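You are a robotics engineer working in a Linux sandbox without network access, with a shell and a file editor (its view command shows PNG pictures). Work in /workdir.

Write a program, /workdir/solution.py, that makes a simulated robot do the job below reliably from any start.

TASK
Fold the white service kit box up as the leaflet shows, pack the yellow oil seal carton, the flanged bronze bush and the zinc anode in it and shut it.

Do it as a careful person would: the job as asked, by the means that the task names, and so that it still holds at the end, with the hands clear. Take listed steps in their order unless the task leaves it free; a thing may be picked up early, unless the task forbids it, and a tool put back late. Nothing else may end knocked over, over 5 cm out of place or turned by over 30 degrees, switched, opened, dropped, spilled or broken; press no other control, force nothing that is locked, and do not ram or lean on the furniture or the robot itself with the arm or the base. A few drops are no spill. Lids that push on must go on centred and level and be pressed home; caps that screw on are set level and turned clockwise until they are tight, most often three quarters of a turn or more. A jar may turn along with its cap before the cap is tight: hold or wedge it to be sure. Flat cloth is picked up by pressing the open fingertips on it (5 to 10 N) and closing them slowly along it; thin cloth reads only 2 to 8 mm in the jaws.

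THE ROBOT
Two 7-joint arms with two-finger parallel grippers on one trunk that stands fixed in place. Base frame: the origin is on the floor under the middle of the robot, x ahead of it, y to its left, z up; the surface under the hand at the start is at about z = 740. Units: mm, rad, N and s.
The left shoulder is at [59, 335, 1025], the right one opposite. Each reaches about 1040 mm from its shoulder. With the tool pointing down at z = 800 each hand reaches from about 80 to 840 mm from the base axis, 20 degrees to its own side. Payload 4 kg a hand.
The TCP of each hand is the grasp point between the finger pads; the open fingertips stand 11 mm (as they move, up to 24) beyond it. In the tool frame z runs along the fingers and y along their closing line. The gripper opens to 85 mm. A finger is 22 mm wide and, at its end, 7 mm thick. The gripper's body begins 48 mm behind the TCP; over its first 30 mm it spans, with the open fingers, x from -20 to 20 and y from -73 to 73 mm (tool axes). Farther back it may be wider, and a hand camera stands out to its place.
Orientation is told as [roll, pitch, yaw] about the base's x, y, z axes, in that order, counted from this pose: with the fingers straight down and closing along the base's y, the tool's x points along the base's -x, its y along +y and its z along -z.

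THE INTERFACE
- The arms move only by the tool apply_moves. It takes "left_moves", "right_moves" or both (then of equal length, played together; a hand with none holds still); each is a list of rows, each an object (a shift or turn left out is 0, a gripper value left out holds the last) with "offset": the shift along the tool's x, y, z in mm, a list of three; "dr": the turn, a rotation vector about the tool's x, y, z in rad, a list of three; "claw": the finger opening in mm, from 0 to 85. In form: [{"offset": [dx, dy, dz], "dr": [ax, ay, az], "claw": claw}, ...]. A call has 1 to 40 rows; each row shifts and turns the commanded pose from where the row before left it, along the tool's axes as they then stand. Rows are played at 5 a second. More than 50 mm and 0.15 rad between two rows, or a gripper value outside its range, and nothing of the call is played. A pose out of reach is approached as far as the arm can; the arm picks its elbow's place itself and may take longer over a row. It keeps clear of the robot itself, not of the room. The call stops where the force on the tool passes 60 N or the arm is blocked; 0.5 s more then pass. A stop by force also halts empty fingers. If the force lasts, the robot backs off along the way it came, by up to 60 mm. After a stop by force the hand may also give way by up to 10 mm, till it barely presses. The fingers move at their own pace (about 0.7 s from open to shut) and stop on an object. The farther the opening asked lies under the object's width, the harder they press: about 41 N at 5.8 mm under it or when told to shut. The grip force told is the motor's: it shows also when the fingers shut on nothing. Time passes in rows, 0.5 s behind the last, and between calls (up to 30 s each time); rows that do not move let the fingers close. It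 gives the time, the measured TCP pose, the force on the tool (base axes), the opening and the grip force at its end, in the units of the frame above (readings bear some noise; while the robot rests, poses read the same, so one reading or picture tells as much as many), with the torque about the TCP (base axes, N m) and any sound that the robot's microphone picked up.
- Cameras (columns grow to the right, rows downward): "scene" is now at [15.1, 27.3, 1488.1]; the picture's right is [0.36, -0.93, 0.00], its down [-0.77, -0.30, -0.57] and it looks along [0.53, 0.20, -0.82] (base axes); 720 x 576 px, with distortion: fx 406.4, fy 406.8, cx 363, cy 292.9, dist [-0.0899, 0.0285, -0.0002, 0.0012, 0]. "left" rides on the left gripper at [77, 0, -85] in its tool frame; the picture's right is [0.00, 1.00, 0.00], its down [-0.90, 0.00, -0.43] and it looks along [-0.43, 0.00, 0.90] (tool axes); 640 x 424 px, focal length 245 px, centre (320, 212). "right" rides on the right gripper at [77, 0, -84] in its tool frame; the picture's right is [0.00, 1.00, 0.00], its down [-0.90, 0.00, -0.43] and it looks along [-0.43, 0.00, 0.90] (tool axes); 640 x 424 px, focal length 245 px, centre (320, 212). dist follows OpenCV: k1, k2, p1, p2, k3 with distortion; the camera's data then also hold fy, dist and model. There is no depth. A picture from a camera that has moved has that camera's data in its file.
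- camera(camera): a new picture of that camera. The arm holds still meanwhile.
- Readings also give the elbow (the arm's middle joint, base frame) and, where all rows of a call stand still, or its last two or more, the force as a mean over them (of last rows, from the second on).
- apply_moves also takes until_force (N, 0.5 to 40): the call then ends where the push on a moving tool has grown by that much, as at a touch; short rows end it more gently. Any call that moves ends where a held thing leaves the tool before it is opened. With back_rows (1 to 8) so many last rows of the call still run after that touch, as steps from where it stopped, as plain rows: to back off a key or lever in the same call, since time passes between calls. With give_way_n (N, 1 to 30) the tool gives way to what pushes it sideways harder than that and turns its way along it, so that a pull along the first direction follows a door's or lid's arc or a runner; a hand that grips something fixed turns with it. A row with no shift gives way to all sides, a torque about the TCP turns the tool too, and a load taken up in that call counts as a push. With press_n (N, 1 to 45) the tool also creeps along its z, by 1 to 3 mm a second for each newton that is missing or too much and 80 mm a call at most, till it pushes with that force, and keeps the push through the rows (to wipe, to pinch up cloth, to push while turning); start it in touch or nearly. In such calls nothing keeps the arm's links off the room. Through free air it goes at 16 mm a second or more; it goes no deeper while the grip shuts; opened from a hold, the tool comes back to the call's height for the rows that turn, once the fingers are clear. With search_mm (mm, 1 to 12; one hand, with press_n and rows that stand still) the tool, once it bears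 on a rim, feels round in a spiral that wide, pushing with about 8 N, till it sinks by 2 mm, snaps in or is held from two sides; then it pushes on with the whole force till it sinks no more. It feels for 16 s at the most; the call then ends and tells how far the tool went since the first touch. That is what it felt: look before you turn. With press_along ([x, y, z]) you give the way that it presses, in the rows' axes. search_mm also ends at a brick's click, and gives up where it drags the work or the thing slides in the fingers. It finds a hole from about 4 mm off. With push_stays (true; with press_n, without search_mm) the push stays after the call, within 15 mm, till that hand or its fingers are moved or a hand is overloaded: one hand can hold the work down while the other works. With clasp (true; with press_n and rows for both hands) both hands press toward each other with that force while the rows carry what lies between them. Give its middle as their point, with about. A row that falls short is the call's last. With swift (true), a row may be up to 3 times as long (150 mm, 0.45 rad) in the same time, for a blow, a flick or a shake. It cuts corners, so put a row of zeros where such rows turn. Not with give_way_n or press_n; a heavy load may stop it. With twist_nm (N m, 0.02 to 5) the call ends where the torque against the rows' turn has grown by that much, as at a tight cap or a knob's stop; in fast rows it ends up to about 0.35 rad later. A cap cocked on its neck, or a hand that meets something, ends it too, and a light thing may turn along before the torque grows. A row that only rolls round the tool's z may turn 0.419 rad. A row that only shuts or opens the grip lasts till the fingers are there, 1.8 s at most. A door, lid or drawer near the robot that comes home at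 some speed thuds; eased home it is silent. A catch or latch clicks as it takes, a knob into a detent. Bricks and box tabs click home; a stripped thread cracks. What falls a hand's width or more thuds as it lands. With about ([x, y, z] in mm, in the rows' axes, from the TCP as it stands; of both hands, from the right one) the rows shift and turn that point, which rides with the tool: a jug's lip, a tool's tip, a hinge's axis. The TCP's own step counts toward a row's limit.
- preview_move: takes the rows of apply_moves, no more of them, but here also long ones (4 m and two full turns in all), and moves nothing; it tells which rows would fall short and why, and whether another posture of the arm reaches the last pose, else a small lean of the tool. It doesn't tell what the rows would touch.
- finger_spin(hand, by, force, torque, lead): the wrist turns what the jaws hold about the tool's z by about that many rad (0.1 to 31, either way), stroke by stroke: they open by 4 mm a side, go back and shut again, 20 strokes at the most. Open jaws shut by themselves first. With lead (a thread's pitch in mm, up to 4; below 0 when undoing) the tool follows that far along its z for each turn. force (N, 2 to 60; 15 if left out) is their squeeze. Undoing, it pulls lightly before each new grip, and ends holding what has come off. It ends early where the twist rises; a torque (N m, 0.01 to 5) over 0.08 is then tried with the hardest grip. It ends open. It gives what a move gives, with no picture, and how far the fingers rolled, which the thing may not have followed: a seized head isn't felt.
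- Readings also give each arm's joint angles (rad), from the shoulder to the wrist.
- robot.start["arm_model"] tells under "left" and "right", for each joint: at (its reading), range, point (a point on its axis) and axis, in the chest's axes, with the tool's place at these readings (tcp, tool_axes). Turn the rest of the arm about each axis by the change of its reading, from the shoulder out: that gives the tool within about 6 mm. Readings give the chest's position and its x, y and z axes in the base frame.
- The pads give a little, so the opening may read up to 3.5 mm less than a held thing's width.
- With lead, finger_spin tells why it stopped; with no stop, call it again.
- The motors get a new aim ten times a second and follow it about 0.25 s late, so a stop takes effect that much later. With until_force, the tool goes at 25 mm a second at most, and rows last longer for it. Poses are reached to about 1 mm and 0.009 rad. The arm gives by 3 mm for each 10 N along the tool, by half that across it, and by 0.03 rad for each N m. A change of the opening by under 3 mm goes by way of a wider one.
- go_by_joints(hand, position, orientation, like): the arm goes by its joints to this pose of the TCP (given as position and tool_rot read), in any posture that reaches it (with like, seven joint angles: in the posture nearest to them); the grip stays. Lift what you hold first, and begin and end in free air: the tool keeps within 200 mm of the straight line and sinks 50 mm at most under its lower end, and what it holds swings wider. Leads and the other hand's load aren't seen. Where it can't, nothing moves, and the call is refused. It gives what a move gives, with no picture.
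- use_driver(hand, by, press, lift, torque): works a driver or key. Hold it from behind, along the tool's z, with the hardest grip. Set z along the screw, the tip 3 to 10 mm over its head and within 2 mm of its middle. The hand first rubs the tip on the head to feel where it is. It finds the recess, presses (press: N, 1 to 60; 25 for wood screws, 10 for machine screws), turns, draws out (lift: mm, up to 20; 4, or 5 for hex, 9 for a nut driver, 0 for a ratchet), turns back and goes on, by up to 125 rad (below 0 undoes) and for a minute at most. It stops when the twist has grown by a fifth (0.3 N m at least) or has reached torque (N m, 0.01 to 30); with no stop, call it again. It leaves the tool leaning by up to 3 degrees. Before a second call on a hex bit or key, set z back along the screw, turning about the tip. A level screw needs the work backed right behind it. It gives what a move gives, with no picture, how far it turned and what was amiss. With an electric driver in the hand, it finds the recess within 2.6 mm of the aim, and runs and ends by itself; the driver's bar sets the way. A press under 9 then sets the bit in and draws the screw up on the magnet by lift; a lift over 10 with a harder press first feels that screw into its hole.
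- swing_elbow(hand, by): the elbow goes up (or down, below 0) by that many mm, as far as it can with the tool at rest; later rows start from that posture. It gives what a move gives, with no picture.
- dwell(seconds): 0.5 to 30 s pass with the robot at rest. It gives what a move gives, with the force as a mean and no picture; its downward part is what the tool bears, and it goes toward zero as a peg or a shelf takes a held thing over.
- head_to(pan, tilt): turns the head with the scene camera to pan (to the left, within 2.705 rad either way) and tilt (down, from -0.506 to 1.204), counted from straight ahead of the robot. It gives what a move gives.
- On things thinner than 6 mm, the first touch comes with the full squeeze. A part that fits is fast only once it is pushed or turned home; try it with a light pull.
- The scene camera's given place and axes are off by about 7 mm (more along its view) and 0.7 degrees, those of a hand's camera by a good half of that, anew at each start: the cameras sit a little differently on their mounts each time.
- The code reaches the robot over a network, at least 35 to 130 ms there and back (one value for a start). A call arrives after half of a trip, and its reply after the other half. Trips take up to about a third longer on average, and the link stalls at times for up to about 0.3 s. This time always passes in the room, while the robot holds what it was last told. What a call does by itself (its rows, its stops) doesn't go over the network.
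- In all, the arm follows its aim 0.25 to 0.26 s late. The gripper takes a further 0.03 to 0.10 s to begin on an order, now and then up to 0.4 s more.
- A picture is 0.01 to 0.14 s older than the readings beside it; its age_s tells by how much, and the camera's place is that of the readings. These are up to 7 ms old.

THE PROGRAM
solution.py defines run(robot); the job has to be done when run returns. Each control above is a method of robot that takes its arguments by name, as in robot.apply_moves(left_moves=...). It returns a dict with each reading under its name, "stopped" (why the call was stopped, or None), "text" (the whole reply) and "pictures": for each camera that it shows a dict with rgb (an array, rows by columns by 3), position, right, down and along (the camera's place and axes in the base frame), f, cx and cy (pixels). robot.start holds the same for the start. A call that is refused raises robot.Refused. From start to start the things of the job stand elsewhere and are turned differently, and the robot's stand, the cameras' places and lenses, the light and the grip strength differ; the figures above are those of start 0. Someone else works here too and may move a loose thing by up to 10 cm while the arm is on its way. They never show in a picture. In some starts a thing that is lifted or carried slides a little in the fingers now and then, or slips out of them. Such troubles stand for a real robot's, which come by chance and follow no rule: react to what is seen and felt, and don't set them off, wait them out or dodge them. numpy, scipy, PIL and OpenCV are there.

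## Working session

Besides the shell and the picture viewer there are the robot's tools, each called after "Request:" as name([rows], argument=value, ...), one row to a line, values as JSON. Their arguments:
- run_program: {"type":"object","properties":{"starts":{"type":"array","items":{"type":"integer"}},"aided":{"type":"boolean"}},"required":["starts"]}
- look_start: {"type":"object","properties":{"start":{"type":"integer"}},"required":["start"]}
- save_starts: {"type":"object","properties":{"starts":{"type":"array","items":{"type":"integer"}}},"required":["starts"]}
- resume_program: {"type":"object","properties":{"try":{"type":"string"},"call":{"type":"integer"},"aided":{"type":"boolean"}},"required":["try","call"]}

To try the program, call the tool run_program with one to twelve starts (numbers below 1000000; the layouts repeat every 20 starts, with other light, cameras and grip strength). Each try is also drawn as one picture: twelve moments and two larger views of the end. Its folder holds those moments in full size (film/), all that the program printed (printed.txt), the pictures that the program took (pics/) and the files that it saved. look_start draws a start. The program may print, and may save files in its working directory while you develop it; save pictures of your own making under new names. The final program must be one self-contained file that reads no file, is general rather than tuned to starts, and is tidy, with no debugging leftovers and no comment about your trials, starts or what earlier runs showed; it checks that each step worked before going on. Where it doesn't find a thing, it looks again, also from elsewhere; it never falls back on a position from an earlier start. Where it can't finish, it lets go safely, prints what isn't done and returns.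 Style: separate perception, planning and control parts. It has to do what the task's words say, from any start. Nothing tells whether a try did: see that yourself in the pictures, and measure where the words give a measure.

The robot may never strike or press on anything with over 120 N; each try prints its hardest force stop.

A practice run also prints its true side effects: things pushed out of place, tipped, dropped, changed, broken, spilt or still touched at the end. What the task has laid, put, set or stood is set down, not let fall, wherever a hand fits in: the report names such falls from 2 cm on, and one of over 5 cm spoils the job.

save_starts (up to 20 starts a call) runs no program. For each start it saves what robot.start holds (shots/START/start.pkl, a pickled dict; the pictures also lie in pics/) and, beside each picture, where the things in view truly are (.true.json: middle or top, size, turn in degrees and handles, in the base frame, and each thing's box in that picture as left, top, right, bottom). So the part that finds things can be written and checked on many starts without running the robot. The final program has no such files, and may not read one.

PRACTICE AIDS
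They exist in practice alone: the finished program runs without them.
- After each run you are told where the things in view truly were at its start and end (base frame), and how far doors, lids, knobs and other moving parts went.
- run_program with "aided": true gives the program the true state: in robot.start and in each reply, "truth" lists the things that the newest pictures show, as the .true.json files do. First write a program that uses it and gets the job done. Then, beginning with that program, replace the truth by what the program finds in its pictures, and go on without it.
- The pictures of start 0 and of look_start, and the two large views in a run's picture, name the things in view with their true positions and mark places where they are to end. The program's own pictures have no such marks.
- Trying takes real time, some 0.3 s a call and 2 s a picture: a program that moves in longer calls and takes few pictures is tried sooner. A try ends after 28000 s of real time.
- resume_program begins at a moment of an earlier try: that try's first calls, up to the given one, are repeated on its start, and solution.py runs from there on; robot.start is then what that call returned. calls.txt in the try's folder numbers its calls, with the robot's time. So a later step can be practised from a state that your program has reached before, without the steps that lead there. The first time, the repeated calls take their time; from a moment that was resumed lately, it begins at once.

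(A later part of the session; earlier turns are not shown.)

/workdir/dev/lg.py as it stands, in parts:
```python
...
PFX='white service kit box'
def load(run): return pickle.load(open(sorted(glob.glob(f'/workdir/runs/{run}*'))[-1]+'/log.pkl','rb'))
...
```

```bash
cd /workdir; cat src/d_control.py; cat src/e_job.py
```

```text
# ======================================================================================
# Control
# ======================================================================================

DOWN = np.diag([-1.0, 1.0, -1.0])
ROW_TURN = 0.14
ROWS_PER_CALL = 40


def finger_reach(opening):
    """How far the fingertips stand beyond the TCP."""
    return np.sqrt(57.5 ** 2 - (37 - (85.4 - np.clip(opening, 0, 85)) / 2) ** 2) - 33


def lean_and_spin(hand, rotation):
    """Splits a tool's rotation into a lean and a spin that lies within the wrist's range."""
    up = -rotation[:, 2]
    lean = np.cross(Z, up) / np.sinc(np.arccos(np.clip(up[2], -1, 1)) / np.pi) * 180 / np.pi
    level = turn(lean).T @ rotation @ DOWN
    middle = 135 * SIDE[hand]
    return np.append(lean[:2], middle + wrapped(np.degrees(np.arctan2(level[1, 0], level[0, 0])) - middle))


def rotation_between(first, second):
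    return Rotation.from_matrix(first.T @ second).as_rotvec()


class Arms:
    """Plays poses as rows, keeps track of what each hand is told and makes up for the arms' give."""

    def __init__(self, robot):
        self.robot, self.reading, self.place = robot, robot.start, BASE
        self.aim = {hand: self.measured(hand) for hand in HANDS}
        self.claw = {hand: min(85.0, self.opening(hand)) for hand in HANDS}

    def measured(self, hand):
        rotation = Rotation.from_euler("xyz", self.reading[f"{hand}_tool_rot"]).as_matrix() @ DOWN
        return np.array(self.reading[f"{hand}_position"], float), rotation

    def opening(self, hand):
        return float(self.reading[f"{hand}_gripper_width"])

    def push(self, hand):
        """The force that the hand exerts, in the box's frame."""
        return -np.array(self.reading[f"{hand}_force"], float) @ self.place.axes

    def pose(self, hand):
        position, rotation = self.measured(hand)
        tip = self.place.local(position + rotation[:, 2] * finger_reach(self.opening(hand)))
        return Pose(tip, self.place.axes.T @ rotation @ DOWN, self.opening(hand), NO_PUSH, self.claw[hand])

    def give(self, hand):
        """The arm's compliance at the TCP in base axes, in mm per N."""
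        return np.diag([1 / 1.4, 1 / 1.4, 1 / 2.3])

    def _target(self, hand, pose):
        rotation = self.place.axes @ pose.axes @ DOWN
        position = self.place.world(pose.tip) - rotation[:, 2] * finger_reach(pose.opening)
        return position + self.give(hand) @ self.place.axes @ pose.push, rotation, float(pose.claw)

    def _subdivided(self, targets, step):
        """Equally long lists of targets, no two of them more than a row apart."""
        ways = {hand: [] for hand in targets}
        last = {hand: self.aim[hand] for hand in targets}
        for index in range(max(map(len, targets.values()))):
            legs = {}
            for hand, way in targets.items():
                position, rotation, claw = way[min(index, len(way) - 1)]
                legs[hand] = (last[hand][0], position, lean_and_spin(hand, last[hand][1]), lean_and_spin(hand, rotation), claw)
                last[hand] = position, rotation
            count = max(max(np.linalg.norm(b - a) / step, np.radians(np.linalg.norm(d - c)) / ROW_TURN)
                        for a, b, c, d, _ in legs.values())
            count = max(1, int(np.ceil(count - 0.02)))
            for share in np.arange(1, count + 1) / count:
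                for hand, (a, b, c, d, claw) in legs.items():
                    x, y, spin = c + share * (d - c)
                    ways[hand].append((a + share * (b - a), turn((x, y, 0)) @ turn(spin * Z) @ DOWN, claw))
        return ways

    def _rows(self, hand, way):
        rows = []
        for position, rotation, claw in way:
            last_position, last_rotation = self.aim[hand]
            rows.append({"offset": ((position - last_position) @ last_rotation).tolist(),
                         "dr": rotation_between(last_rotation, rotation).tolist(), "claw": claw})
            self.aim[hand], self.claw[hand] = (position, rotation), claw
        return rows

    def _settle(self, hand, lost):
        """Corrects the tracked aim by the reading: fully after a stop, gently in free air."""
        position, rotation = self.measured(hand)
        push = self.place.axes @ self.push(hand)
        aim, aim_rotation = self.aim[hand]
        loaded = np.linalg.norm(push) > 2.5
        if lost or (not loaded and np.linalg.norm(position - aim) > 4):
            self.aim[hand] = position + loaded * self.give(hand) @ push, rotation
        elif not loaded:
            halfway = Rotation.from_rotvec(rotation_between(aim_rotation, rotation) / 2).as_matrix()
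            self.aim[hand] = (aim + position) / 2, aim_rotation @ halfway

    def move(self, step=40.0, until_force=None, **paths):
        """Takes each named hand through its poses; returns whether a touch ended the move."""
        targets = {hand: [self._target(hand, pose) for pose in (path if isinstance(path, list) else [path])]
                   for hand, path in paths.items()}
        options = {} if until_force is None else {"until_force": until_force}
        interruptions = 0
        while any(targets.values()):
            kept = {hand: [(*self.aim[hand], self.claw[hand])] for hand in HANDS}
            ways = self._subdivided(targets, step)
            rows = {f"{hand}_moves": self._rows(hand, way[:ROWS_PER_CALL]) for hand, way in ways.items()}
            self.reading = self.robot.apply_moves(**rows, **options)
            text, stopped = self.reading["text"], self.reading["stopped"]
            for hand in HANDS:
                if stopped or hand in ways:
                    self._settle(hand, lost=bool(stopped) or "out of reach" in text)
            if not stopped:
                targets = {hand: way[ROWS_PER_CALL:] for hand, way in ways.items()}
            elif "left the tool" in text and interruptions < 3:
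                interruptions += 1
                row = re.search(r"stopped in row (\d+)", text)
                done = int(row.group(1)) - 1 if row else 0
                targets = {**kept, **{hand: way[done:] for hand, way in ways.items()}}
            elif until_force is not None:
                return True
            else:
                raise Setback(f"an arm was stopped: {stopped}")
        return False

    def press(self, hand, pose, push, floor=-np.inf):
        """Bears on something at `pose` until the hand exerts `push`; the aim sinks to `floor` at most."""
        asked = 0.75 * push
        for _ in range(4):
            self.move(8, **{hand: pose.pushing(asked)})
            missing = push - self.push(hand)
            if np.linalg.norm(missing) < 3.5 or self.pose(hand).tip[2] < floor:
                break
            asked = asked + missing

    def ease_off(self, hand, z):
        """Takes the load off a hand and lifts it straight up to `z`."""
        pose = self.pose(hand)
        self.move(15, **{hand: [pose, pose.shifted(15 * Z)]})
        return pose.raised_to(z)

    def wait(self, seconds):
        self.reading = self.robot.dwell(seconds=seconds)

    def turn_head(self, pan, tilt):
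        self.reading = self.robot.head_to(pan=pan, tilt=tilt)

    def picture(self, camera):
        return self.robot.camera(camera=camera)["pictures"][camera]

    def limbs(self, but=None):
        """Spheres that cover the arms."""
        spheres = []
        for hand in HANDS:
            if hand != but:
                position, rotation = self.measured(hand)
                for x, z, radius in ((0, -50, 55), (0, -95, 58), (72, -105, 50), (30, -125, 50)):
                    spheres.append([*(position + rotation @ (x, 0, z)), radius])
                joints = [position - 140 * rotation[:, 2], position - 309 * rotation[:, 2],
                          np.array(self.reading[f"{hand}_elbow"], float), SHOULDER[hand]]
                for a, b, radius in zip(joints, joints[1:], (50, 65, 72)):
                    spheres += [[*centre, radius] for centre in np.linspace(a, b, 10)]
        return np.array(spheres)


# ======================================================================================
# The job
# ======================================================================================

TRIES = 3
HEAD_PAN, HEAD_TILT = 0.2, 1.0
CREASE_SECONDS = 6.0


class Job:
    def __init__(self, robot):
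        self.arms = Arms(robot)
        self.mounts = {camera: np.zeros(6) for camera in MOUNT_DOUBT}
        self.box = self.bench = self.holding = None

    # ---- Looking ----

    def view(self, camera):
        return View(camera, self.arms.picture(camera), self.mounts[camera], self.arms.limbs(but=camera))

    def adopt(self, box):
        self.box, self.arms.place = box, box.place

    def look(self, *creases, cameras=("scene",)):
        """Finds the box again and measures these creases."""
        self.adopt(locate([self.view(camera) for camera in cameras], self.box, creases))

    def angle(self, crease):
        return self.box.shape[crease]

    # ---- Moving about and holding the box ----

    def lift_hands(self, z=CLEAR_Z):
        self.let_go()
        poses = {hand: self.arms.pose(hand) for hand in HANDS}
        low = {hand: pose.raised_to(z) for hand, pose in poses.items() if pose.tip[2] < z - 5}
        if low:
            self.arms.move(**low)

    def travel(self, **poses):
        """Over the box's walls to these poses; a hand that has far to spin does so beside the box."""
        self.lift_hands()
        spins = {hand: lean_and_spin(hand, pose.axes @ DOWN)[2] for hand, pose in poses.items()}
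        now = {hand: lean_and_spin(hand, self.arms.pose(hand).axes @ DOWN)[2] for hand in poses}
        if any(abs(spins[hand] - now[hand]) > 110 for hand in poses):
            self.arms.move(**{hand: [parked(hand, now[hand]), parked(hand, spins[hand])] for hand in poses})
        self.arms.move(**poses)

    def pin(self, hold, worker):
        """Pins the box with one hand and brings the other above its work."""
        if self.holding and (self.holding.hand, self.holding.spot) == (hold.hand, hold.spot):
            self.arms.move(**{OTHER[hold.hand]: worker})
            return
        self.travel(**{hold.hand: hold.pose.raised_to(CLEAR_Z), OTHER[hold.hand]: worker})
        self.look()
        self.bear_down(hold)

    def bear_down(self, hold):
        self.arms.move(**{hold.hand: hold.pose.shifted(8 * Z)})
        self.holding = hold
        self.arms.press(hold.hand, hold.pose, hold.push)
        self.look()

    def let_go(self, z=CLEAR_Z):
        if self.holding:
            hand, self.holding = self.holding.hand, None
            self.arms.move(**{hand: self.arms.ease_off(hand, z)})

    # ---- The steps ----

    def find_blank(self):
        aside = {hand: upright(hand).at((380, 480 * SIDE[hand], 300)) for hand in HANDS}
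        self.arms.place = BASE
        self.arms.move(**aside)
        self.arms.turn_head(HEAD_PAN, HEAD_TILT)
        view = self.view("scene")
        score, place = search_box(view, FLAT, Place(480, 150), 300, range(-180, 180, 4))
        box, _ = fit_box([view], Box(place, FLAT), {})
        self.adopt(box)
        self.bench = Bench(view, box.place)

    def drag_to(self, goal):
        """Both hands press on the box and slide it over the bench."""
        def paths():
            places = drag_route(self.bench, self.box.place, goal)
            self.arms.place = BASE
            return {hand: drag_path(hand, places, 10) for hand in HANDS}

        self.arms.move(**{hand: path[0].raised_to(CLEAR_Z + 20) for hand, path in paths().items()})
        self.look()
        ways = paths()
        self.arms.move(**{hand: path[0].shifted(10 * Z) for hand, path in ways.items()})
        self.arms.move(6, **{hand: path[0] for hand, path in ways.items()})
        self.arms.move(20, **ways)
        self.arms.move(15, **{hand: [path[-1].shifted(0 * Z), path[-1].shifted(15 * Z)] for hand, path in ways.items()})
        self.arms.move(**{hand: path[-1].raised_to(CLEAR_Z + 20) for hand, path in ways.items()})
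        self.adopt(replace(self.box, place=goal))
        self.arms.move(**{hand: parked(hand) for hand in HANDS})
        self.look()

    def survey(self):
        """Measures the blank's place closely, and with it how each camera sits on its mount."""
        views = [self.view("scene")]
        for poses in survey_poses():
            self.arms.move(**poses)
            views += [self.view(hand) for hand, pose in poses.items() if abs(pose.tip[1]) < 200]
        box, _ = fit_box(views, self.box, {}, tuple(self.mounts), (16, 10, 6, 4, 3, 3))
        self.adopt(box)
        self.arms.move(**{hand: parked(hand) for hand in HANDS})

    def place_blank(self):
        self.find_blank()
        goal = work_place(self.bench)
        for _ in range(TRIES):
            if self.box.place.distance(goal) < 10 and abs(wrapped(self.box.place.yaw - goal.yaw)) < 4:
                break
            self.drag_to(goal)
        self.survey()

    def lift_edge(self, fold):
        """Wedges the fingertips against the flat panel's edge and carries it up by friction."""
        arms, hand = self.arms, fold.hand
        arms.move(**{hand: fold.outside(9, 12)})
        arms.move(6, **{hand: [fold.outside(6, -1), fold.on_edge(0, 1)]})
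        path = fold.lift(1 + np.clip((fold.edge_push + arms.push(hand) @ fold.out) / 1.4, -3, 4))
        arms.move(6, **{hand: path})
        carried = arms.push(hand) @ swung(fold.out, 60)[0] < -3
        arms.move(15, **{hand: [path[-1].shifted(10 * fold.out + 6 * Z), fold.outside(12, fold.depth)]})
        return carried

    def bend(self, fold, top):
        arms, hand = self.arms, fold.hand
        arms.move(20, **{hand: [fold.outside(12, fold.depth), fold.outside(12, 4)]})
        arms.move(10, **{hand: fold.bend(top)})
        arms.wait(CREASE_SECONDS)
        back = fold.let_go(top)
        arms.move(20, **{hand: back + [back[-1].raised_to(CLEAR_Z), fold.outside(12, CLEAR_Z)]})

    def fold(self, fold):
        self.pin(fold.hold, fold.outside(12, CLEAR_Z))
        top = fold.overbend
        for _ in range(TRIES):
            if self.angle(fold.panel) < 20 and not self.lift_edge(fold):
                self.look(fold.panel)
                continue
            self.bend(fold, top)
            self.look(fold.panel, cameras=("scene", fold.hand))
            if self.angle(fold.panel) >= fold.rest[0]:
                return
            top += 8
        raise Setback(f"the {fold.panel} does not stay up")

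    def fold_ears(self, hand):
        arms = self.arms
        for end in ("back", "front"):
            down, bend, back = ear_paths(hand, end, 160)
            self.pin(side_fold(hand).hold, down[0])
            arms.move(30, **{hand: down})
            arms.move(12, **{hand: bend})
            arms.move(30, **{hand: back})
        down, nudge, back = side_nudge(hand)
        arms.move(**{hand: down})
        arms.move(8, **{hand: nudge})
        arms.move(**{hand: back})
        self.look(f"{hand} side", f"{hand} front ear", f"{hand} back ear", cameras=("scene", hand))

    def lift_front(self):
        arms = self.arms
        beside = front_edge(0).shifted(-8 * V)
        self.pin(FRONT_LIFT_HOLD, beside.raised_to(CLEAR_Z))
        arms.move(right=beside.raised_to(10))
        arms.move(6, right=[beside.shifted(2 * V), front_edge(0)])
        extra = np.clip((13 - arms.push("right") @ (V + 0.6 * Z)) / 1.4, -3, 4)
        arms.move(7, right=[front_edge(angle, extra) for angle in np.arange(0, 46, 5)])
        arms.move(25, right=front_round())
        self.let_go(25)
        arms.move(left=FRONT_ROLL_HOLD.pose.raised_to(25))
        self.look("front wall")
        self.bear_down(FRONT_ROLL_HOLD)

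    def roll_front(self):
        arms = self.arms
        self.lift_front()
        arms.move(12, right=front_raise())
        arms.move(8, right=front_tip_over())
        arms.move(8, right=front_roll_in())
        arms.move(8, right=[front_pinch()] * 5)
        for _ in range(TRIES):
            if arms.opening("right") < 12.5:
                break
            arms.move(8, right=[front_pinch(tilt) for tilt in (-2, -4, -6, -8, -8, -8, -6, -4, -2, 0, 3, 0)])
        arms.move(4, right=[front_pinch(push=-25 * Z)] * 3)
        pinch = front_pinch()
        opened = ROLLER.at(pinch.tip, 30)
        arms.move(8, right=[pinch] + [opened] * 4)
        arms.move(right=[opened.raised_to(CLEAR_Z)] + [on_ridge(ROLLER, -20).raised_to(CLEAR_Z)] * 4)
        arms.press("right", on_ridge(ROLLER, -20), -32 * Z)
        arms.move(right=arms.ease_off("right", CLEAR_Z))
        self.look("front wall", "wall top", "inner wall", cameras=("scene", "right", "left"))

    def raise_lid(self):
        arms = self.arms
        self.pin(LID_RAISE_HOLD, flap_grip(0, 45, 7, 60))
        arms.move(25, left=[flap_grip(0, 45, 7), flap_grip(0, 30, 3), flap_grip(0, 15)] + [flap_grip(0)] * 4)
        arms.move(18, left=[flap_grip(wall, pull=2) for wall in np.linspace(0, 80, 13)[1:]])
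        arms.wait(4)
        arms.move(18, left=[flap_grip(wall) for wall in np.linspace(80, 45, 5)[1:]])
        arms.move(25, left=[flap_grip(45, 45)] * 4 + [flap_grip(45, 45, back_off=50)])
        self.let_go()
        arms.move(left=parked("left", 270).raised_to(200), right=parked("right", -15))
        self.look("back wall", "flap", "lid")

    def pack(self, part):
        arms = self.arms
        centre, yaw = self.find_part(part)
        spin = wrapped(yaw + 180, 180) - 180
        stance, wide = Stance(spin), part.width + 18
        grasp = vec(*centre[:2], 9)
        arms.move(right=stance.at(grasp + 110 * Z, wide))
        self.view("right")
        arms.move(right=stance.at(grasp, wide))
        arms.move(right=stance.at(grasp, part.grip, claw=0))
        final = Stance(-90 if spin > -180 else -270)

        def carried(z):
            return final.at((2, part.spot, z), part.grip, claw=0)

        arms.move(right=[stance.at(grasp + 60 * Z, part.grip, claw=0), carried(69)])
        self.look()
        self.view("right")
        arms.move(right=[carried(69), carried(14)])
        arms.move(3, until_force=4, right=carried(2))
        pose = replace(arms.pose("right"), claw=part.grip + 8)
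        arms.move(right=[pose] * 3 + [pose.raised_to(CLEAR_Z + 20)])
        self.view("right")

    def shut(self):
        arms = self.arms
        arms.move(right=parked("right", -15))
        self.look("back wall", "flap", "lid")
        wall, lid = self.angle("back wall"), self.angle("lid")
        behind = lid_push(wall, lid, 28, 70).shifted(18 * U)
        ridge = on_ridge(RIDGE_STANCE, -70)
        arms.move(left=behind.raised_to(215), right=ridge.raised_to(CLEAR_Z))
        self.look()
        arms.move(left=behind, right=ridge.shifted(8 * Z))
        arms.press("right", ridge, -18 * Z)
        arms.move(15, left=[lid_push(angle, lid, np.interp(angle, [wall, 90], [28, 15]), 70) for angle in np.linspace(wall, 90, 6)]
                  + [lid_push(90, angle, 15, 70) for angle in np.linspace(lid, 35, 5)])
        arms.ease_off("right", CLEAR_Z)
        arms.move(right=[Stance(-15, 0, -20).at((-70, -170, 110)), Stance(-90, 0, -20).at((0, -200, 110)), BLOCKER.at((90, -150, 110))])
        arms.move(15, left=[lid_push(90, angle, 15, 70) for angle in np.linspace(35, 65, 5)])
        self.adopt(self.box.folded({"back wall": 90, "lid": 65}))
        self.look()
        arms.move(right=[back_block().shifted(22 * U).raised_to(CLEAR_Z), back_block().shifted(17 * U)])
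        arms.move(8, right=back_block())
        arms.move(left=[lid_push(90, 65, 15, 46)] * 3)
        left, right = lid_tuck()
        arms.move(8, left=left, right=right)
        arms.move(8, left=lid_push(90, 78, 43, 46, 10), right=back_block())
        opened = lid_push(90, 78, 43, 46, 10)
        opened = replace(opened, opening=60, claw=60).shifted(4 * Z)
        arms.move(15, left=[opened] * 2 + [opened.shifted(35 * Z)], right=back_block().shifted(25 * U))
        presser = Stance(270)
        arms.move(left=presser.at((-38, 0, 100)), right=[back_block().shifted(30 * U).raised_to(100), BLOCKER.at((100, -200, 120))])
        self.look("lid", "back wall", cameras=("scene", "left"))
        arms.move(left=presser.at((-38, 0, 65)))
        z = 46.0
        for _ in range(5):
            arms.move(4, left=[presser.at((-38, 0, z))] * 2)
            proud = arms.pose("left").tip[2] - 46.0
            if proud < 0.7 or arms.push("left")[2] < -30:
                break
            z -= proud
        arms.wait(4)
        arms.move(10, left=presser.at((-38, 0, 80)))
        arms.move(left=parked("left", 270), right=parked("right"))
        arms.wait(5)
        self.look("lid", "back wall", "flap", cameras=("scene", "left", "right"))

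    def steps(self):
        return [("slide the blank to a clear place", self.place_blank),
                ("fold up the right side", lambda: self.fold(side_fold("right"))),
                ("fold up the left side", lambda: self.fold(side_fold("left"))),
                ("fold in the left ears", lambda: self.fold_ears("left")),
                ("fold in the right ears", lambda: self.fold_ears("right")),
                ("roll the front wall over and lock it", self.roll_front),
                ("fold in the right wing", lambda: self.fold(wing_fold("right"))),
                ("fold in the left wing", lambda: self.fold(wing_fold("left"))),
                ("fold in the flap", lambda: self.fold(FLAP_FOLD)),
                ("raise the lid", self.raise_lid),
                *((f"pack the {part.name}", lambda part=part: self.pack(part)) for part in PARTS),
                ("shut the box", self.shut)]

    def run(self):
        steps = self.steps()
        for index, (name, step) in enumerate(steps):
            try:
                step()
            except (Setback, self.arms.robot.Refused) as trouble:
                print(f"Stopped, because {trouble}. Not done: " + "; ".join(name for name, _ in steps[index:]) + ".")
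                self.lift_hands(120)
                return
        print("The box is folded, packed and shut.")


def run(robot):
    Job(robot).run()
```

```bash
cd /workdir; cat dev/hook.py; cat dev/build.sh dev/tr.sh dev/lg.py dev/fitc.py; ls runs | tail -8; ls pics | head -50
```

```text
# ---------------- development hook ----------------
import pickle, sys, time, traceback
np.set_printoptions(precision=1, suppress=True, linewidth=220)
PFX = 'white service kit box'
NAMES = {'lid flap': 'flap', 'left lid wing': 'left wing', 'right lid wing': 'right wing', 'front wall top': 'wall top', 'inner front wall': 'inner wall'}
SHORT = lambda k: ''.join(w[0] for w in k.split()).upper() if ' ' in k else k


class Spy:
    def __init__(s, robot):
        s.r, s.start, s.Refused = robot, robot.start, robot.Refused
        s.T, s.log, s.n, s.job, s.seen, s.now = {}, [], 0, None, {}, {}
        s.f = open('trace.txt', 'w'); s.take(robot.start)

    def take(s, r):
        t = r.get('truth') or []
        if isinstance(t, dict): t = t.get('things', [])
        for x in t:
            s.T[x['name']] = x
            if 'now' in x and x['name'].startswith(PFX):
                k = x['name'].replace(PFX, '').strip(); s.now[NAMES.get(k, k)] = x['now']

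    def place(s):
        b = s.T[PFX]; return Place(b['centre'][0], b['centre'][1], wrapped(b['yaw'] + 90))

    def say(s, *a):
        print(*a, file=s.f); s.f.flush()

    def __getattr__(s, name):
        def call(**kw):
            r = getattr(s.r, name)(**kw); s.n += 1; s.take(r); a = s.job.arms
            where = [f.name + ':' + str(f.lineno) for f in traceback.extract_stack()[:-1] if hasattr(Job, f.name) and f.name not in ('run', 'view', 'look')][-2:]
            e = {k: v for k, v in r.items() if k not in ('pictures', 'truth')}
            e.update(n=s.n, call=name, where=where, aim=dict(a.aim), T=dict(s.T), now=dict(s.now), box=s.job.box and (vars(s.job.box.place), s.job.box.shape),
                     hands=[h for h in HANDS if h + '_moves' in kw], mounts={k: v.copy() for k, v in s.job.mounts.items()})
            if name == 'camera':
                p = dict(r['pictures'][kw['camera']]); p['rgb'] = cv2.imencode('.png', np.ascontiguousarray(p['rgb']))[1]
                e.update(camera=kw['camera'], picture=p, limbs=a.limbs(but=kw['camera']))
            s.log.append(e)
            o = f"{s.n} {r.get('t', 0):.0f}s {where[-1] if where else ''} {kw.get('camera', '')}"
            if name != 'camera':
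                old, a.reading = a.reading, r
                for h in (e['hands'] or HANDS):
                    d = (a.measured(h)[0] - a.aim[h][0]) @ a.place.axes
                    o += f" |{h[0]} {a.pose(h).tip.round().astype(int)} e{d.round().astype(int)} P{a.push(h).round().astype(int)} w{a.opening(h):.0f}"
                a.reading = old
                ex = [l[:110] for l in r['text'].split('\n') if not l.startswith(('left_', 'right_', 't:', 'chest', 'head')) and 'joints allow' not in l]
                o += ' ' + ' '.join(ex)
            ch = {k: v for k, v in s.now.items() if abs(v - s.seen.get(k, 0)) >= 2}; s.seen.update(ch)
            o += ' ' + ' '.join(f'{SHORT(k)}={v:.0f}' for k, v in ch.items())
            if PFX in s.T:
                p = s.place(); q = s.seen.get('place')
                if q is None or p.distance(q) > 1.5 or abs(p.yaw - q.yaw) > 1: o += f' box({p.x:.0f},{p.y:.0f},{p.yaw:.0f})'; s.seen['place'] = p
                if s.T[PFX].get('tilt'): o += f" tilt{s.T[PFX]['tilt']}"
            s.say(re.sub(r'\[ +', '[', re.sub(' +', ' ', o)))
            return r
        return call


def run(robot):
    spy = Spy(robot); job = Job(spy); spy.job = job
    real_locate = locate

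    def aided_locate(views, box, creases):
        true = Box(spy.place(), {**box.shape, **{k: v for k, v in spy.now.items() if k in FLAT}})
        start = replace(true, place=box.place if box.place.distance(true.place) < 10 else true.place)
        found = real_locate(views, start, ()).place
        d = vec(found.x - true.place.x, found.y - true.place.y, wrapped(found.yaw - true.place.yaw))
        bad = np.abs(d).max() > 3 and np.abs(job.mounts['scene']).max() > 0
        spy.say('   seen-true', d, 'USING TRUTH' if bad else '')
        return true if bad else replace(true, place=found)

    def aided_part(part):
        t = next(x for k, x in spy.T.items() if k.endswith(part.name))
        return job.box.place.local(t['centre']), t['yaw'] - job.box.place.yaw

    if AID:
        globals()['locate'] = aided_locate
        job.find_part = aided_part
    steps = job.steps()
    if RESUME:
        RESUME(job, spy)
    job.steps = lambda: [(n, (lambda n=n, f=f: (spy.say('==', n), f()))) for n, f in steps[FIRST:LAST]]
    try:
        job.run()
    except Exception:
        spy.say(traceback.format_exc()); print(traceback.format_exc()[-600:])
    finally:
        pickle.dump(spy.log, open('log.pkl', 'wb'))
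        print(spy.n, 'calls', ' '.join(f'{SHORT(k)}={v:.0f}' for k, v in spy.now.items()))
#!/bin/bash
# build.sh final | build.sh AID FIRST LAST [extra.py]
cd /workdir
cat src/a_model.py src/b_see.py src/c_plan.py src/d_control.py src/e_job.py > solution.py
if [ "$1" != final ]; then
  echo -e "\nAID, FIRST, LAST, RESUME = $1, $2, $3, None" >> solution.py
  cat dev/hook.py >> solution.py
  [ -n "$4" ] && cat $4 >> solution.py
fi
python3 -c "exec(open('/workdir/solution.py').read())" && wc -l solution.py
#!/bin/bash
# tr.sh RUN from to  : trace between two step names (regex)
awk -v a="$2" -v b="$3" '/^==/{if(on&&$0~b)exit; if($0~a)on=1} on' /workdir/runs/$1*/trace.txt | sed 's/seen-true/st/' | cut -c1-230
import sys,glob,pickle
src=''.join(open(f'/workdir/src/{n}.py').read() for n in ('a_model','b_see','c_plan','d_control','e_job'))
exec(src)
np.set_printoptions(precision=1,suppress=True,linewidth=220)
PFX='white service kit box'
def load(run): return pickle.load(open(sorted(glob.glob(f'/workdir/runs/{run}*'))[-1]+'/log.pkl','rb'))
def pic(e):
    p=dict(e['picture']); p['rgb']=cv2.imdecode(p['rgb'],1); return p
def tplace(e):
    b=e['T'][PFX]; return Place(b['centre'][0],b['centre'][1],wrapped(b['yaw']+90))
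def tbox(e): return Box(tplace(e),{**FLAT,**e['now']})
def mkview(e,mounts=None): return View(e['camera'],pic(e),(mounts or e['mounts'])[e['camera']].copy(),e['limbs'])
def sheet(ims,cols=3,name='o'):
    H=max(i.shape[0] for i in ims); W=max(i.shape[1] for i in ims); cols=min(cols,len(ims))
    out=np.zeros((H*((len(ims)+cols-1)//cols),W*cols,3),np.uint8)
    for k,i in enumerate(ims): out[k//cols*H:k//cols*H+i.shape[0],k%cols*W:k%cols*W+i.shape[1]]=i
    cv2.imwrite(f'/workdir/pics/{name}.png',out[:,:,::-1])
def crop(e,scale=1.5,size=(300,300),label=None,im=None):
    im=pic(e)['rgb'] if im is None else im
    if e['camera']=='scene':
        x,y=mkview(e).project(tplace(e).world(vec(50,0,20))).astype(int); w,h=size
        x0,y0=max(0,x-w//2),max(0,y-h//2); im=cv2.resize(im[y0:y0+h,x0:x0+w],None,fx=scale,fy=scale,interpolation=cv2.INTER_CUBIC)
    im=np.ascontiguousarray(im); cv2.putText(im,label or f"{e['n']} {e['camera']}",(3,14),0,0.5,(255,255,0),1); return im
exec(open('/workdir/dev/lg.py').read())
from scipy.optimize import nnls
def jac(model,q):
    R=np.eye(3); t=np.zeros(3); pts=[]; ax=[]
    for p,a,q0,qq in zip(model['point'],model['axis'],model['at'],q):
        p=R@np.array(p)+t; a=R@np.array(a); pts.append(p); ax.append(a)
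        T=turn(np.degrees(qq-q0)*a); R=T@R; t=T@(t-p)+p
    tcp=R@np.array(model['tcp'])+t
    return np.cross(ax,tcp-np.array(pts)).T, np.array(ax).T
A=[];B=[];free=[];A2=[];B2=[]
for run in sys.argv[1:]:
    L=load(run); st=pickle.load(open(f"/workdir/shots/{int(run.split('start')[1])%20}/start.pkl",'rb'))
    for e in L:
        if e['call']!='apply_moves' or e['stopped'] or 'out of reach' in e['text']: continue
        for h in e['hands']:
            F=np.array(e[h+'_force']); d=np.array(e[h+'_position'])-e['aim'][h][0]
            Rm=Rotation.from_euler('xyz',e[h+'_tool_rot']).as_matrix()@DOWN
            dr=Rotation.from_matrix(Rm@e['aim'][h][1].T).as_rotvec()
            if np.linalg.norm(F)<2.5: free.append(np.r_[d,dr*1000]); continue
            if np.linalg.norm(F)<8: continue
            J,W=jac(st['arm_model'][h],e[h+'_joint angles']); M=np.array(e[h+'_wrist_torque'])*1000
            tau=J.T@F+W.T@M
            A.append(np.c_[J*(J.T@F)*1e-6,Rm*(Rm.T@F)]); B.append(d); A2.append(W*tau*1e-6); B2.append(dr)
A=np.array(A);B=np.array(B); print(len(A),'free rms',np.std(free,0),np.mean(free,0))
for cols in (range(7),range(10)):
    a=A[:,:,list(cols)].reshape(-1,len(cols)); k,_=nnls(a,B.ravel()); r=(a@k-B.ravel()).reshape(-1,3); print(k.round(3).tolist(),r.std(0),np.abs(r).max(0))
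print('raw',B.std(0),'rot',np.std(B2,0)*1000,np.abs(B2).max(0)*1000)
036_start8
037_start8
038_start8
039_start8
040_start8
041_start2
041_start4
041_start8
leaf.png
leaf2.png
m0.png
m12.png
m18.png
m6.png
o.png
```

View /workdir/start0/pics/000_scene.png

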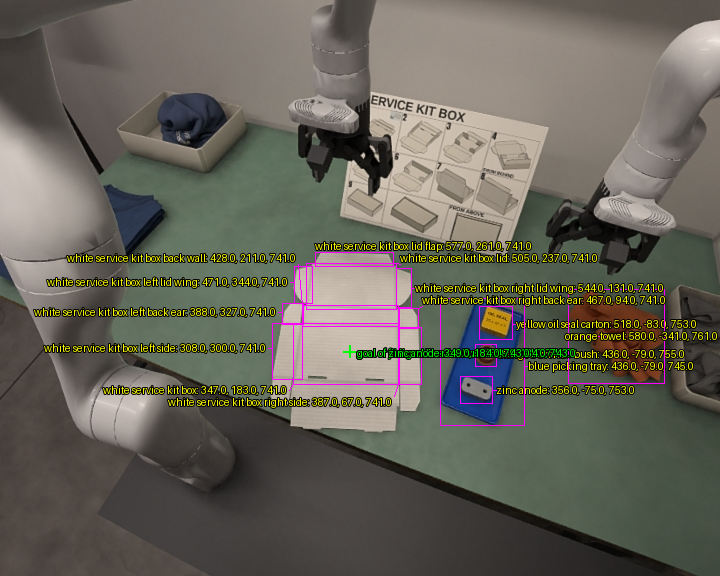

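View /workdir/pics/leaf2.png

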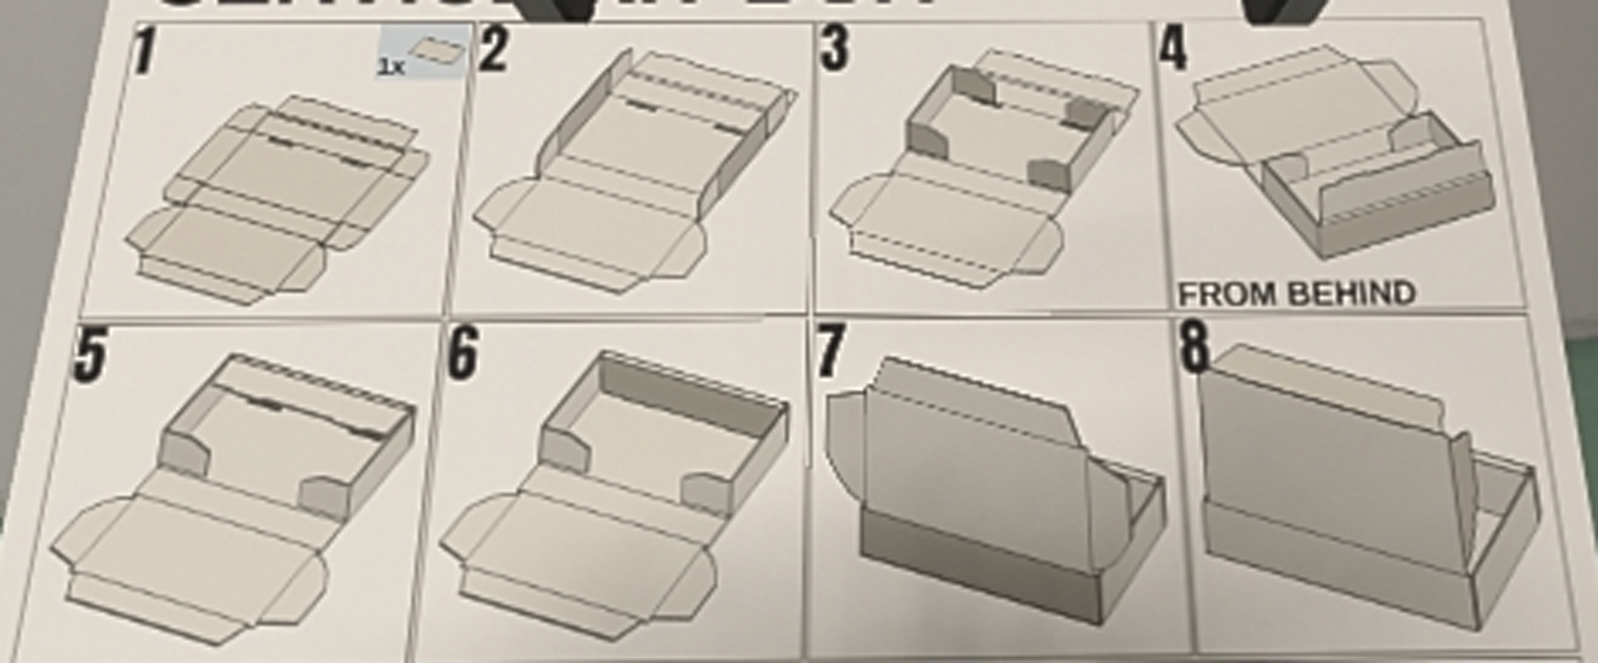

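```bash
cd /workdir; cat dev/t1.py dev/t2.py dev/t3.py dev/t4.py; cat runs/041_start8/printed.txt | tail -20; ls runs/041_start8; cat runs/041_start8/*.txt | grep -v '^[0-9]' | head -5
```

```text
import sys,json,pickle,time
exec(open('/workdir/src/a_model.py').read()+open('/workdir/src/b_see.py').read())
np.set_printoptions(precision=1,suppress=True,linewidth=200)
ims=[]
for s in range(20):
    st=pickle.load(open(f'/workdir/shots/{s}/start.pkl','rb'))
    t=json.load(open(f'/workdir/shots/{s}/pics/000_scene.true.json')); t=t['things'] if isinstance(t,dict) else t
    b=[x for x in t if x['name']=='white service kit box'][0]
    t0=time.time()
    vs=[View(c,st['pictures'][c],np.zeros(6),np.zeros((0,4))) for c in ('scene','left','right')]
    sc,pl=search_box(vs[0],FLAT,Place(480,150,0),300,range(-180,180,4)); t1=time.time()
    box,n=fit_box(vs[:1],Box(pl,FLAT),{})
    B=Bench(vs[0],box.place)
    box2,n2=fit_box(vs,box,{},('scene','left','right'),reaches=(16,10,6,4,3))
    e=lambda p:vec(p.x-b['centre'][0],p.y-b['centre'][1],wrapped(p.yaw-b['yaw']-90))
    print(s,f'{sc:.2f}',e(pl),e(box.place),n,'|',e(box2.place),n2,f'edge {B.edge:.0f} {t1-t0:.1f} {time.time()-t1:.1f}')
    ims.append(np.clip(B.room*3,0,255).astype(np.uint8).T[::-1,::-1][30:280,5:305])
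cv2.imwrite('/workdir/pics/o.png',np.vstack([np.hstack(ims[i:i+5]) for i in range(0,20,5)]))
exec(open('/workdir/dev/lg.py').read())
import time
def groups(L):
    G=[];cur=[]
    for e in L:
        if e['call']=='camera': cur.append(e)
        elif cur: G.append(cur); cur=[]
    return G+([cur] if cur else [])
if __name__=='__main__':
  for run in sys.argv[1:]:
    L=load(run); prev=dict(FLAT); print(run)
    for g in groups(L):
        e=g[-1]; fn=e['where'][-1].split(':')[0]
        if fn not in ('fold','fold_ears','roll_front','raise_lid','shut'): continue
        tb=tbox(e); vs=[mkview(x) for x in g]; t0=time.time()
        box=replace(tb,place=fit_box(vs,tb,{})[0].place)
        o=''
        for k in FLAT:
            if abs(tb.shape[k]-prev[k])>12:
                o+=f" {k} {tb.shape[k]:.0f}>{scan_crease(vs,box,k):.0f}/{scan_crease(vs[:1],box,k):.0f};"
        prev=tb.shape; print(' ',e['n'],fn,o,f'{time.time()-t0:.1f}s')
exec(open('/workdir/dev/lg.py').read())
import json
np.set_printoptions(precision=2)
R={}
for s in range(20):
    st=pickle.load(open(f'/workdir/shots/{s}/start.pkl','rb'))
    for c in ('scene','right'):
        t=json.load(open(f'/workdir/shots/{s}/pics/000_{c}.true.json')); t=t['things'] if isinstance(t,dict) else t
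        v=View(c,st['pictures'][c],np.zeros(6),np.zeros((0,4)))
        ref=np.median(v.rgb[v.bench>0.9],axis=0); R.setdefault('bench',[]).append(np.r_[np.log(ref[0]/ref[1]),np.log(ref[2]/ref[1]),ref[1]])
        for x in t:
            if x['name'] in ('yellow oil seal carton','flanged bronze bush','zinc anode','orange towel','white service kit box','blue picking tray') and 'box' in x:
                l,tp,r,b=map(int,x['box']); w,h=r-l,b-tp
                if min(l,tp)<2 or w<8: continue
                p=v.rgb[tp+h//4:b-h//4,l+w//4:r-w//4].reshape(-1,3)
                if not len(p): continue
                q=np.log((p+4)/(ref+4)); f=np.c_[q[:,0]-q[:,1],q[:,2]-q[:,1],q[:,1]]
                if 'bush' in x['name']: f=f[f[:,0]>0.2]
                if len(f): R.setdefault(x['name']+' '+c,[]).append(np.median(f,axis=0))
for k,v in R.items(): print(k,len(v),'p5',np.percentile(v,5,axis=0),'med',np.median(v,axis=0),'p95',np.percentile(v,95,axis=0))
exec(open('/workdir/dev/lg.py').read())
from scipy.optimize import least_squares
def precise(e):
    T=e['T']; M={'':(0,0),' left side':(0,123.15),' right side':(0,-123.15),' back wall':(85.65,0),' front wall':(-85.65,0),' lid':(166,0),' lid flap':(242.4,0),' wall top':(-110.7,0),' inner wall':(-135.2,0)}
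    p0=tplace(e); P=[(m,T[PFX+k]['centre'][:2]) for k,m in M.items() if PFX+k in T]
    f=lambda x:np.concatenate([Place(*x).world(vec(*m,0))[:2]-c for m,c in P])
    r=least_squares(f,[p0.x,p0.y,p0.yaw],loss='cauchy'); return Place(*r.x),np.abs(r.fun).max()
if __name__=='__main__':
  for run in sys.argv[1:]:
    L=load(run); S=[e for e in L if e['call']=='camera' and e['where'][-1].startswith('survey')]
    tp,res=precise(S[-1]); M={k:np.zeros(6) for k in MOUNT_DOUBT}
    vs=[View(e['camera'],pic(e),M[e['camera']],e['limbs']) for e in S]
    b,n=fit_box(vs,Box(Place(**S[0]['box'][0]),FLAT),{},tuple(M),(16,10,6,4,3,3)); p=b.place
    print(run,res,vec(p.x-tp.x,p.y-tp.y,p.yaw-tp.yaw),n,M)
    ims=[]
    for v in vs:
        pts,own,pix,nor=RIM.outline(v,b); off=edge_offsets(v,pix,nor,3)
        print('  ',v.camera,len(off),np.isfinite(off).sum(),'mean %.2f sd %.2f'%(np.nanmean(off),np.nanstd(off)), 'by panel',[(k[:1]+k.split()[-1][:2], round(float(np.nanmean(off[own==i])),1)) for i,k in enumerate(PANELS) if np.isfinite(off[own==i]).sum()>5])
The box is folded, packed and shut.
276 calls BW=87 lid=93 LBE=89 LS=89 LW=89 RBE=89 FW=89 RS=89 RW=90 flap=87 LFE=90 RFE=90 WT=90 IW=89
calls.txt
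film
film.png
log.pkl
pics
printed.txt
solution.py
trace.txt
The box is folded, packed and shut.
== slide the blank to a clear place
   seen-true [-1.5  2.9 -0.1] 
   seen-true [-2.1  2.9  0.1] 
== fold up the right side
```

```bash
cd /workdir; grep -h -o "row [0-9]* .\{0,60\}out of reach.\{0,80\}\|.\{0,60\}out of reach.\{0,80\}" runs/041*/trace.txt | head -5; cat > /tmp/q.py <<'E'
exec(open('/workdir/dev/lg.py').read())
import json
for run in ('041_start2','041_start4'):
    for e in load(run):
        if 'out of reach' in e['text']:
            print([l for l in e['text'].split('\n') if 'out of reach' in l]); break
for s in range(20):
    t=json.load(open(f'/workdir/shots/{s}/pics/000_scene.true.json')); t=t['things'] if isinstance(t,dict) else t
    print(s,[(x['name'].split()[-1],[round(c) for c in x['centre']],round(x['yaw'])) for x in t if x['name'].split()[-1] in ('carton','bush','anode')])
print([(x['name'],x.get('size')) for x in t if PFX not in x['name']])
E
python3 /tmp/q.py; dev/tr.sh 041_start8 "roll the front" "fold in the left wing"
```

```text
 pin:1035 |l [-63 128 74] e[33 -11 2] P[0 1 0] w0 left hand out of reach, approached as far as the arm can: row 5 (row 5: joint 4 at its end (1 is at th
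rs:1141 |l [-65 129 74] e[31 -10 65] P[0 0 -1] w0 left hand out of reach, approached as far as the arm can: row 1 (row 1: joint 4 at its end (1 is at th
ars:1142 |l [-65 129 73] e[-33 55 64] P[0 0 0] w0 left hand out of reach, approached as far as the arm can: row 1 (row 1: joint 4 at its end (1 is at th
ars:1143 |l [-78 68 9] e[14 -11 -62] P[-1 0 1] w0 left hand out of reach, approached as far as the arm can: row 7 (row 7: joint 4 at its end (1 is at th
hut:1238 |r [96 -34 81] e[1 -44 59] P[0 0 -1] w0 right hand out of reach, approached as far as the arm can: row 4 (row 4: joint 4 at its end (1 is at th
['left hand out of reach, approached as far as the arm can: row 5 (row 5: joint 4 at its end (1 is at the shoulder); short by 36.0 mm and 0.0 rad)']
['right hand out of reach, approached as far as the arm can: row 4 (row 4: joint 4 at its end (1 is at the shoulder); short by 12.0 mm and 0.0 rad)']
0 [('carton', [518, -83, 753], -93), ('bush', [436, -79, 755], -93), ('anode', [356, -75, 753], -93)]
1 [('carton', [349, -224, 753], -172), ('bush', [337, -143, 755], -172), ('anode', [325, -64, 753], -172)]
2 [('carton', [384, -73, 753], 4), ('bush', [390, -155, 755], 4), ('anode', [396, -235, 753], 4)]
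3 [('carton', [418, -194, 753], 5), ('bush', [426, -276, 755], 5), ('anode', [433, -356, 753], 5)]
4 [('carton', [712, -135, 753], -96), ('bush', [630, -126, 755], -96), ('anode', [551, -117, 753], -96)]
5 [('carton', [506, -160, 753], 109), ('bush', [584, -133, 755], 109), ('anode', [659, -106, 753], 109)]
6 [('carton', [538, -120, 753], 86), ('bush', [620, -126, 755], 86), ('anode', [700, -132, 753], 86)]
7 [('carton', [423, -253, 753], 85), ('bush', [505, -260, 755], 85), ('anode', [584, -266, 753], 85)]
8 [('carton', [484, -127, 753], -95), ('bush', [402, -119, 755], -95), ('anode', [323, -112, 753], -95)]
9 [('carton', [542, -70, 753], -85), ('bush', [460, -78, 755], -85), ('anode', [380, -85, 753], -85)]
10 [('carton', [698, -22, 753], -97), ('bush', [617, -12, 755], -97), ('anode', [537, -2, 753], -97)]
11 [('carton', [482, -124, 753], -61), ('bush', [410, -163, 755], -61), ('anode', [340, -202, 753], -61)]
12 [('carton', [570, -69, 753], -96), ('bush', [488, -60, 755], -96), ('anode', [409, -51, 753], -96)]
13 [('carton', [386, -221, 753], -160), ('bush', [358, -144, 755], -160), ('anode', [331, -69, 753], -160)]
14 [('carton', [607, -185, 753], 105), ('bush', [686, -163, 755], 105), ('anode', [763, -142, 753], 105)]
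15 [('carton', [510, -122, 753], -97), ('bush', [428, -112, 755], -97), ('anode', [349, -102, 753], -97)]
16 [('carton', [689, -44, 753], -92), ('bush', [607, -41, 755], -92), ('anode', [527, -38, 753], -92)]
17 [('carton', [299, -78, 753], 64), ('bush', [373, -114, 755], 64), ('anode', [445, -149, 753], 64)]
18 [('carton', [408, -175, 753], 20), ('bush', [436, -252, 755], 20), ('anode', [463, -327, 753], 20)]
19 [('carton', [319, -200, 753], 147), ('bush', [364, -131, 755], 147), ('anode', [407, -64, 753], 147)]
[('yellow oil seal carton', [54.0, 54.0, 18.0]), ('flanged bronze bush', [42.0, 40.0, 22.0]), ('zinc anode', [56.0, 30.0, 18.0]), ('orange towel', None)]
== roll the front wall over and lock it
94 172s let_go:1050 |l [0 42 16] e[0 -1 -2] P[-1 -1 0] w0 
95 173s let_go:1050 |l [-1 43 72] e[0 0 0] P[-1 0 0] w0 
96 176s travel:1030 |l [-20 30 72] e[0 0 0] P[0 -1 1] w0 |r [-141 -115 74] e[-1 1 2] P[-1 1 0] w0 
97 0s pin:1038 scene 
   st [1.5 1.6 0.2] 
98 178s bear_down:1042 |l [-20 30 14] e[0 0 0] P[1 0 0] w0 
99 179s bear_down:1044 |l [-20 29 5] e[0 2 10] P[5 -4 -27] w0 
100 180s bear_down:1044 |l [-20 29 5] e[3 2 14] P[2 -3 -32] w0 
101 181s bear_down:1044 |l [-20 29 5] e[5 2 16] P[2 -6 -35] w0 
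102 0s bear_down:1045 scene 
   st [1.1 1.5 0.2] 
103 182s lift_front:1154 |r [-142 -116 8] e[-2 1 -2] P[1 0 0] w0 
104 184s lift_front:1155 |r [-139 -108 0] e[1 -9 1] P[-1 15 -8] w0 
105 187s lift_front:1157 |r [-119 -106 51] e[-2 -9 -4] P[2 11 0] w0 FW=43 WT=4 IW=2
106 190s lift_front:1158 |r [-176 -20 4] e[0 0 1] P[1 0 0] w0 FW=15 WT=1
107 191s let_go:1050 |l [-19 28 19] e[0 -2 0] P[0 1 0] w0 
108 192s let_go:1050 |l [-19 30 25] e[1 0 0] P[0 0 -1] w0 
109 193s lift_front:1160 |l [28 35 25] e[0 0 0] P[0 -1 0] w0 
110 0s lift_front:1161 scene 
   st [2.5 2.8 1.1] 
111 194s bear_down:1042 |l [29 36 15] e[1 1 1] P[-1 1 1] w0 
112 195s bear_down:1044 |l [27 35 5] e[1 0 9] P[3 -3 -21] w0 
113 196s bear_down:1044 |l [27 35 5] e[5 -2 14] P[0 2 -29] w0 
114 197s bear_down:1044 |l [27 35 4] e[8 -1 16] P[-4 0 -32] w0 
115 0s bear_down:1045 scene 
   st [1.7 1.6 0.6] 
116 201s roll_front:1167 |r [-74 -20 71] e[1 0 0] P[2 -1 0] w0 FW=89 WT=7 IW=6
117 206s roll_front:1168 |r [-33 -21 60] e[0 -1 3] P[1 0 -4] w0 FW=91 LFE=99 RFE=97 WT=60 IW=9
118 211s roll_front:1169 |r [-49 -19 25] e[5 1 15] P[-1 0 -3] w38 stopped in row 25 (right hand): the held thing left the tool; the commanded pose is now the measured one LS=91 RS=91 LFE=93 RFE=93 WT=98 IW=24
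119 214s roll_front:1169 |l [28 37 5] e[8 0 16] P[-3 -3 -33] w0 |r [-55 -18 13] e[-1 2 4] P[1 0 -7] w24 IW=54
120 216s roll_front:1170 |r [-58 -18 13] e[2 2 4] P[-2 -2 -5] w20 FW=88 LFE=90 RFE=90 WT=89 IW=72
121 219s roll_front:1174 |r [-63 -18 13] e[-3 2 4] P[3 -2 -6] w9 WT=73 IW=108
122 220s roll_front:1175 |r [-63 -18 13] e[-2 2 14] P[7 6 -23] w9 
123 223s roll_front:1178 |r [-61 -20 9] e[0 0 -1] P[1 0 0] w30 LS=88 RS=88 WT=77 IW=102
124 225s roll_front:1179 |r [-60 -21 72] e[0 -1 0] P[0 0 0] w0 
125 227s roll_front:1180 |r [-59 -19 46] e[2 1 11] P[1 5 -17] w0 heard: click, click FW=91 WT=82 IW=97
126 228s roll_front:1180 |r [-59 -19 45] e[2 4 16] P[1 4 -24] w0 WT=89 IW=90
127 229s roll_front:1180 |r [-59 -19 45] e[2 7 19] P[1 1 -30] w0 
128 230s roll_front:1181 |r [-59 -19 60] e[0 0 0] P[0 0 0] w0 
129 231s roll_front:1181 |r [-58 -19 73] e[0 0 1] P[-1 -1 0] w0 
130 0s roll_front:1182 scene 
131 0s roll_front:1182 right 
132 0s roll_front:1182 left 
   st [0.  0.2 0.2] 
== fold in the right wing
133 233s let_go:1050 |l [28 40 18] e[0 0 -2] P[0 1 0] w0 
134 234s let_go:1050 |l [29 39 72] e[1 0 0] P[1 0 0] w0 
135 237s travel:1030 |l [172 44 72] e[1 -1 0] P[0 0 0] w0 |r [176 -149 71] e[-1 1 -1] P[-1 0 0] w0 
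136 0s pin:1038 scene 
   st [0.8 0.5 0.4] 
137 238s bear_down:1042 |l [170 44 11] e[-2 -1 -1] P[0 0 0] w0 
138 239s bear_down:1044 |l [172 44 2] e[0 1 10] P[5 -1 -18] w0 
139 240s bear_down:1044 |l [172 43 2] e[4 3 18] P[6 -5 -28] w0 
140 241s bear_down:1044 |l [172 43 2] e[8 2 22] P[3 -4 -33] w0 
141 242s bear_down:1044 |l [172 43 2] e[10 2 23] P[-1 -3 -33] w0 
142 0s bear_down:1045 scene 
   st [ 0.1 -0.1  0.4] 
143 243s lift_edge:1106 |r [176 -146 12] e[-1 1 0] P[0 0 0] w0 
144 245s lift_edge:1107 |r [179 -138 0] e[2 -12 1] P[6 18 -10] w0 
145 248s lift_edge:1109 |r [179 -118 31] e[2 -5 5] P[4 10 -10] w0 RW=65
146 250s lift_edge:1111 |r [177 -148 34] e[0 1 -1] P[1 0 0] w0 RW=30
147 251s bend:1116 |r [178 -151 3] e[1 -1 -1] P[0 1 0] w0 
148 256s bend:1117 |r [178 -81 13] e[1 -1 2] P[0 2 -3] w0 RW=154
149 262s bend:1118 |l [171 44 2] e[10 2 23] P[-1 -4 -33] w0 |r [178 -80 13] e[1 -1 2] P[-1 3 -2] w0 
150 265s bend:1120 |r [178 -148 73] e[1 1 1] P[1 0 0] w0 RW=91
151 0s fold:1130 scene 
152 0s fold:1130 right 
   st [-0.3 -0.7  0.5] 
```

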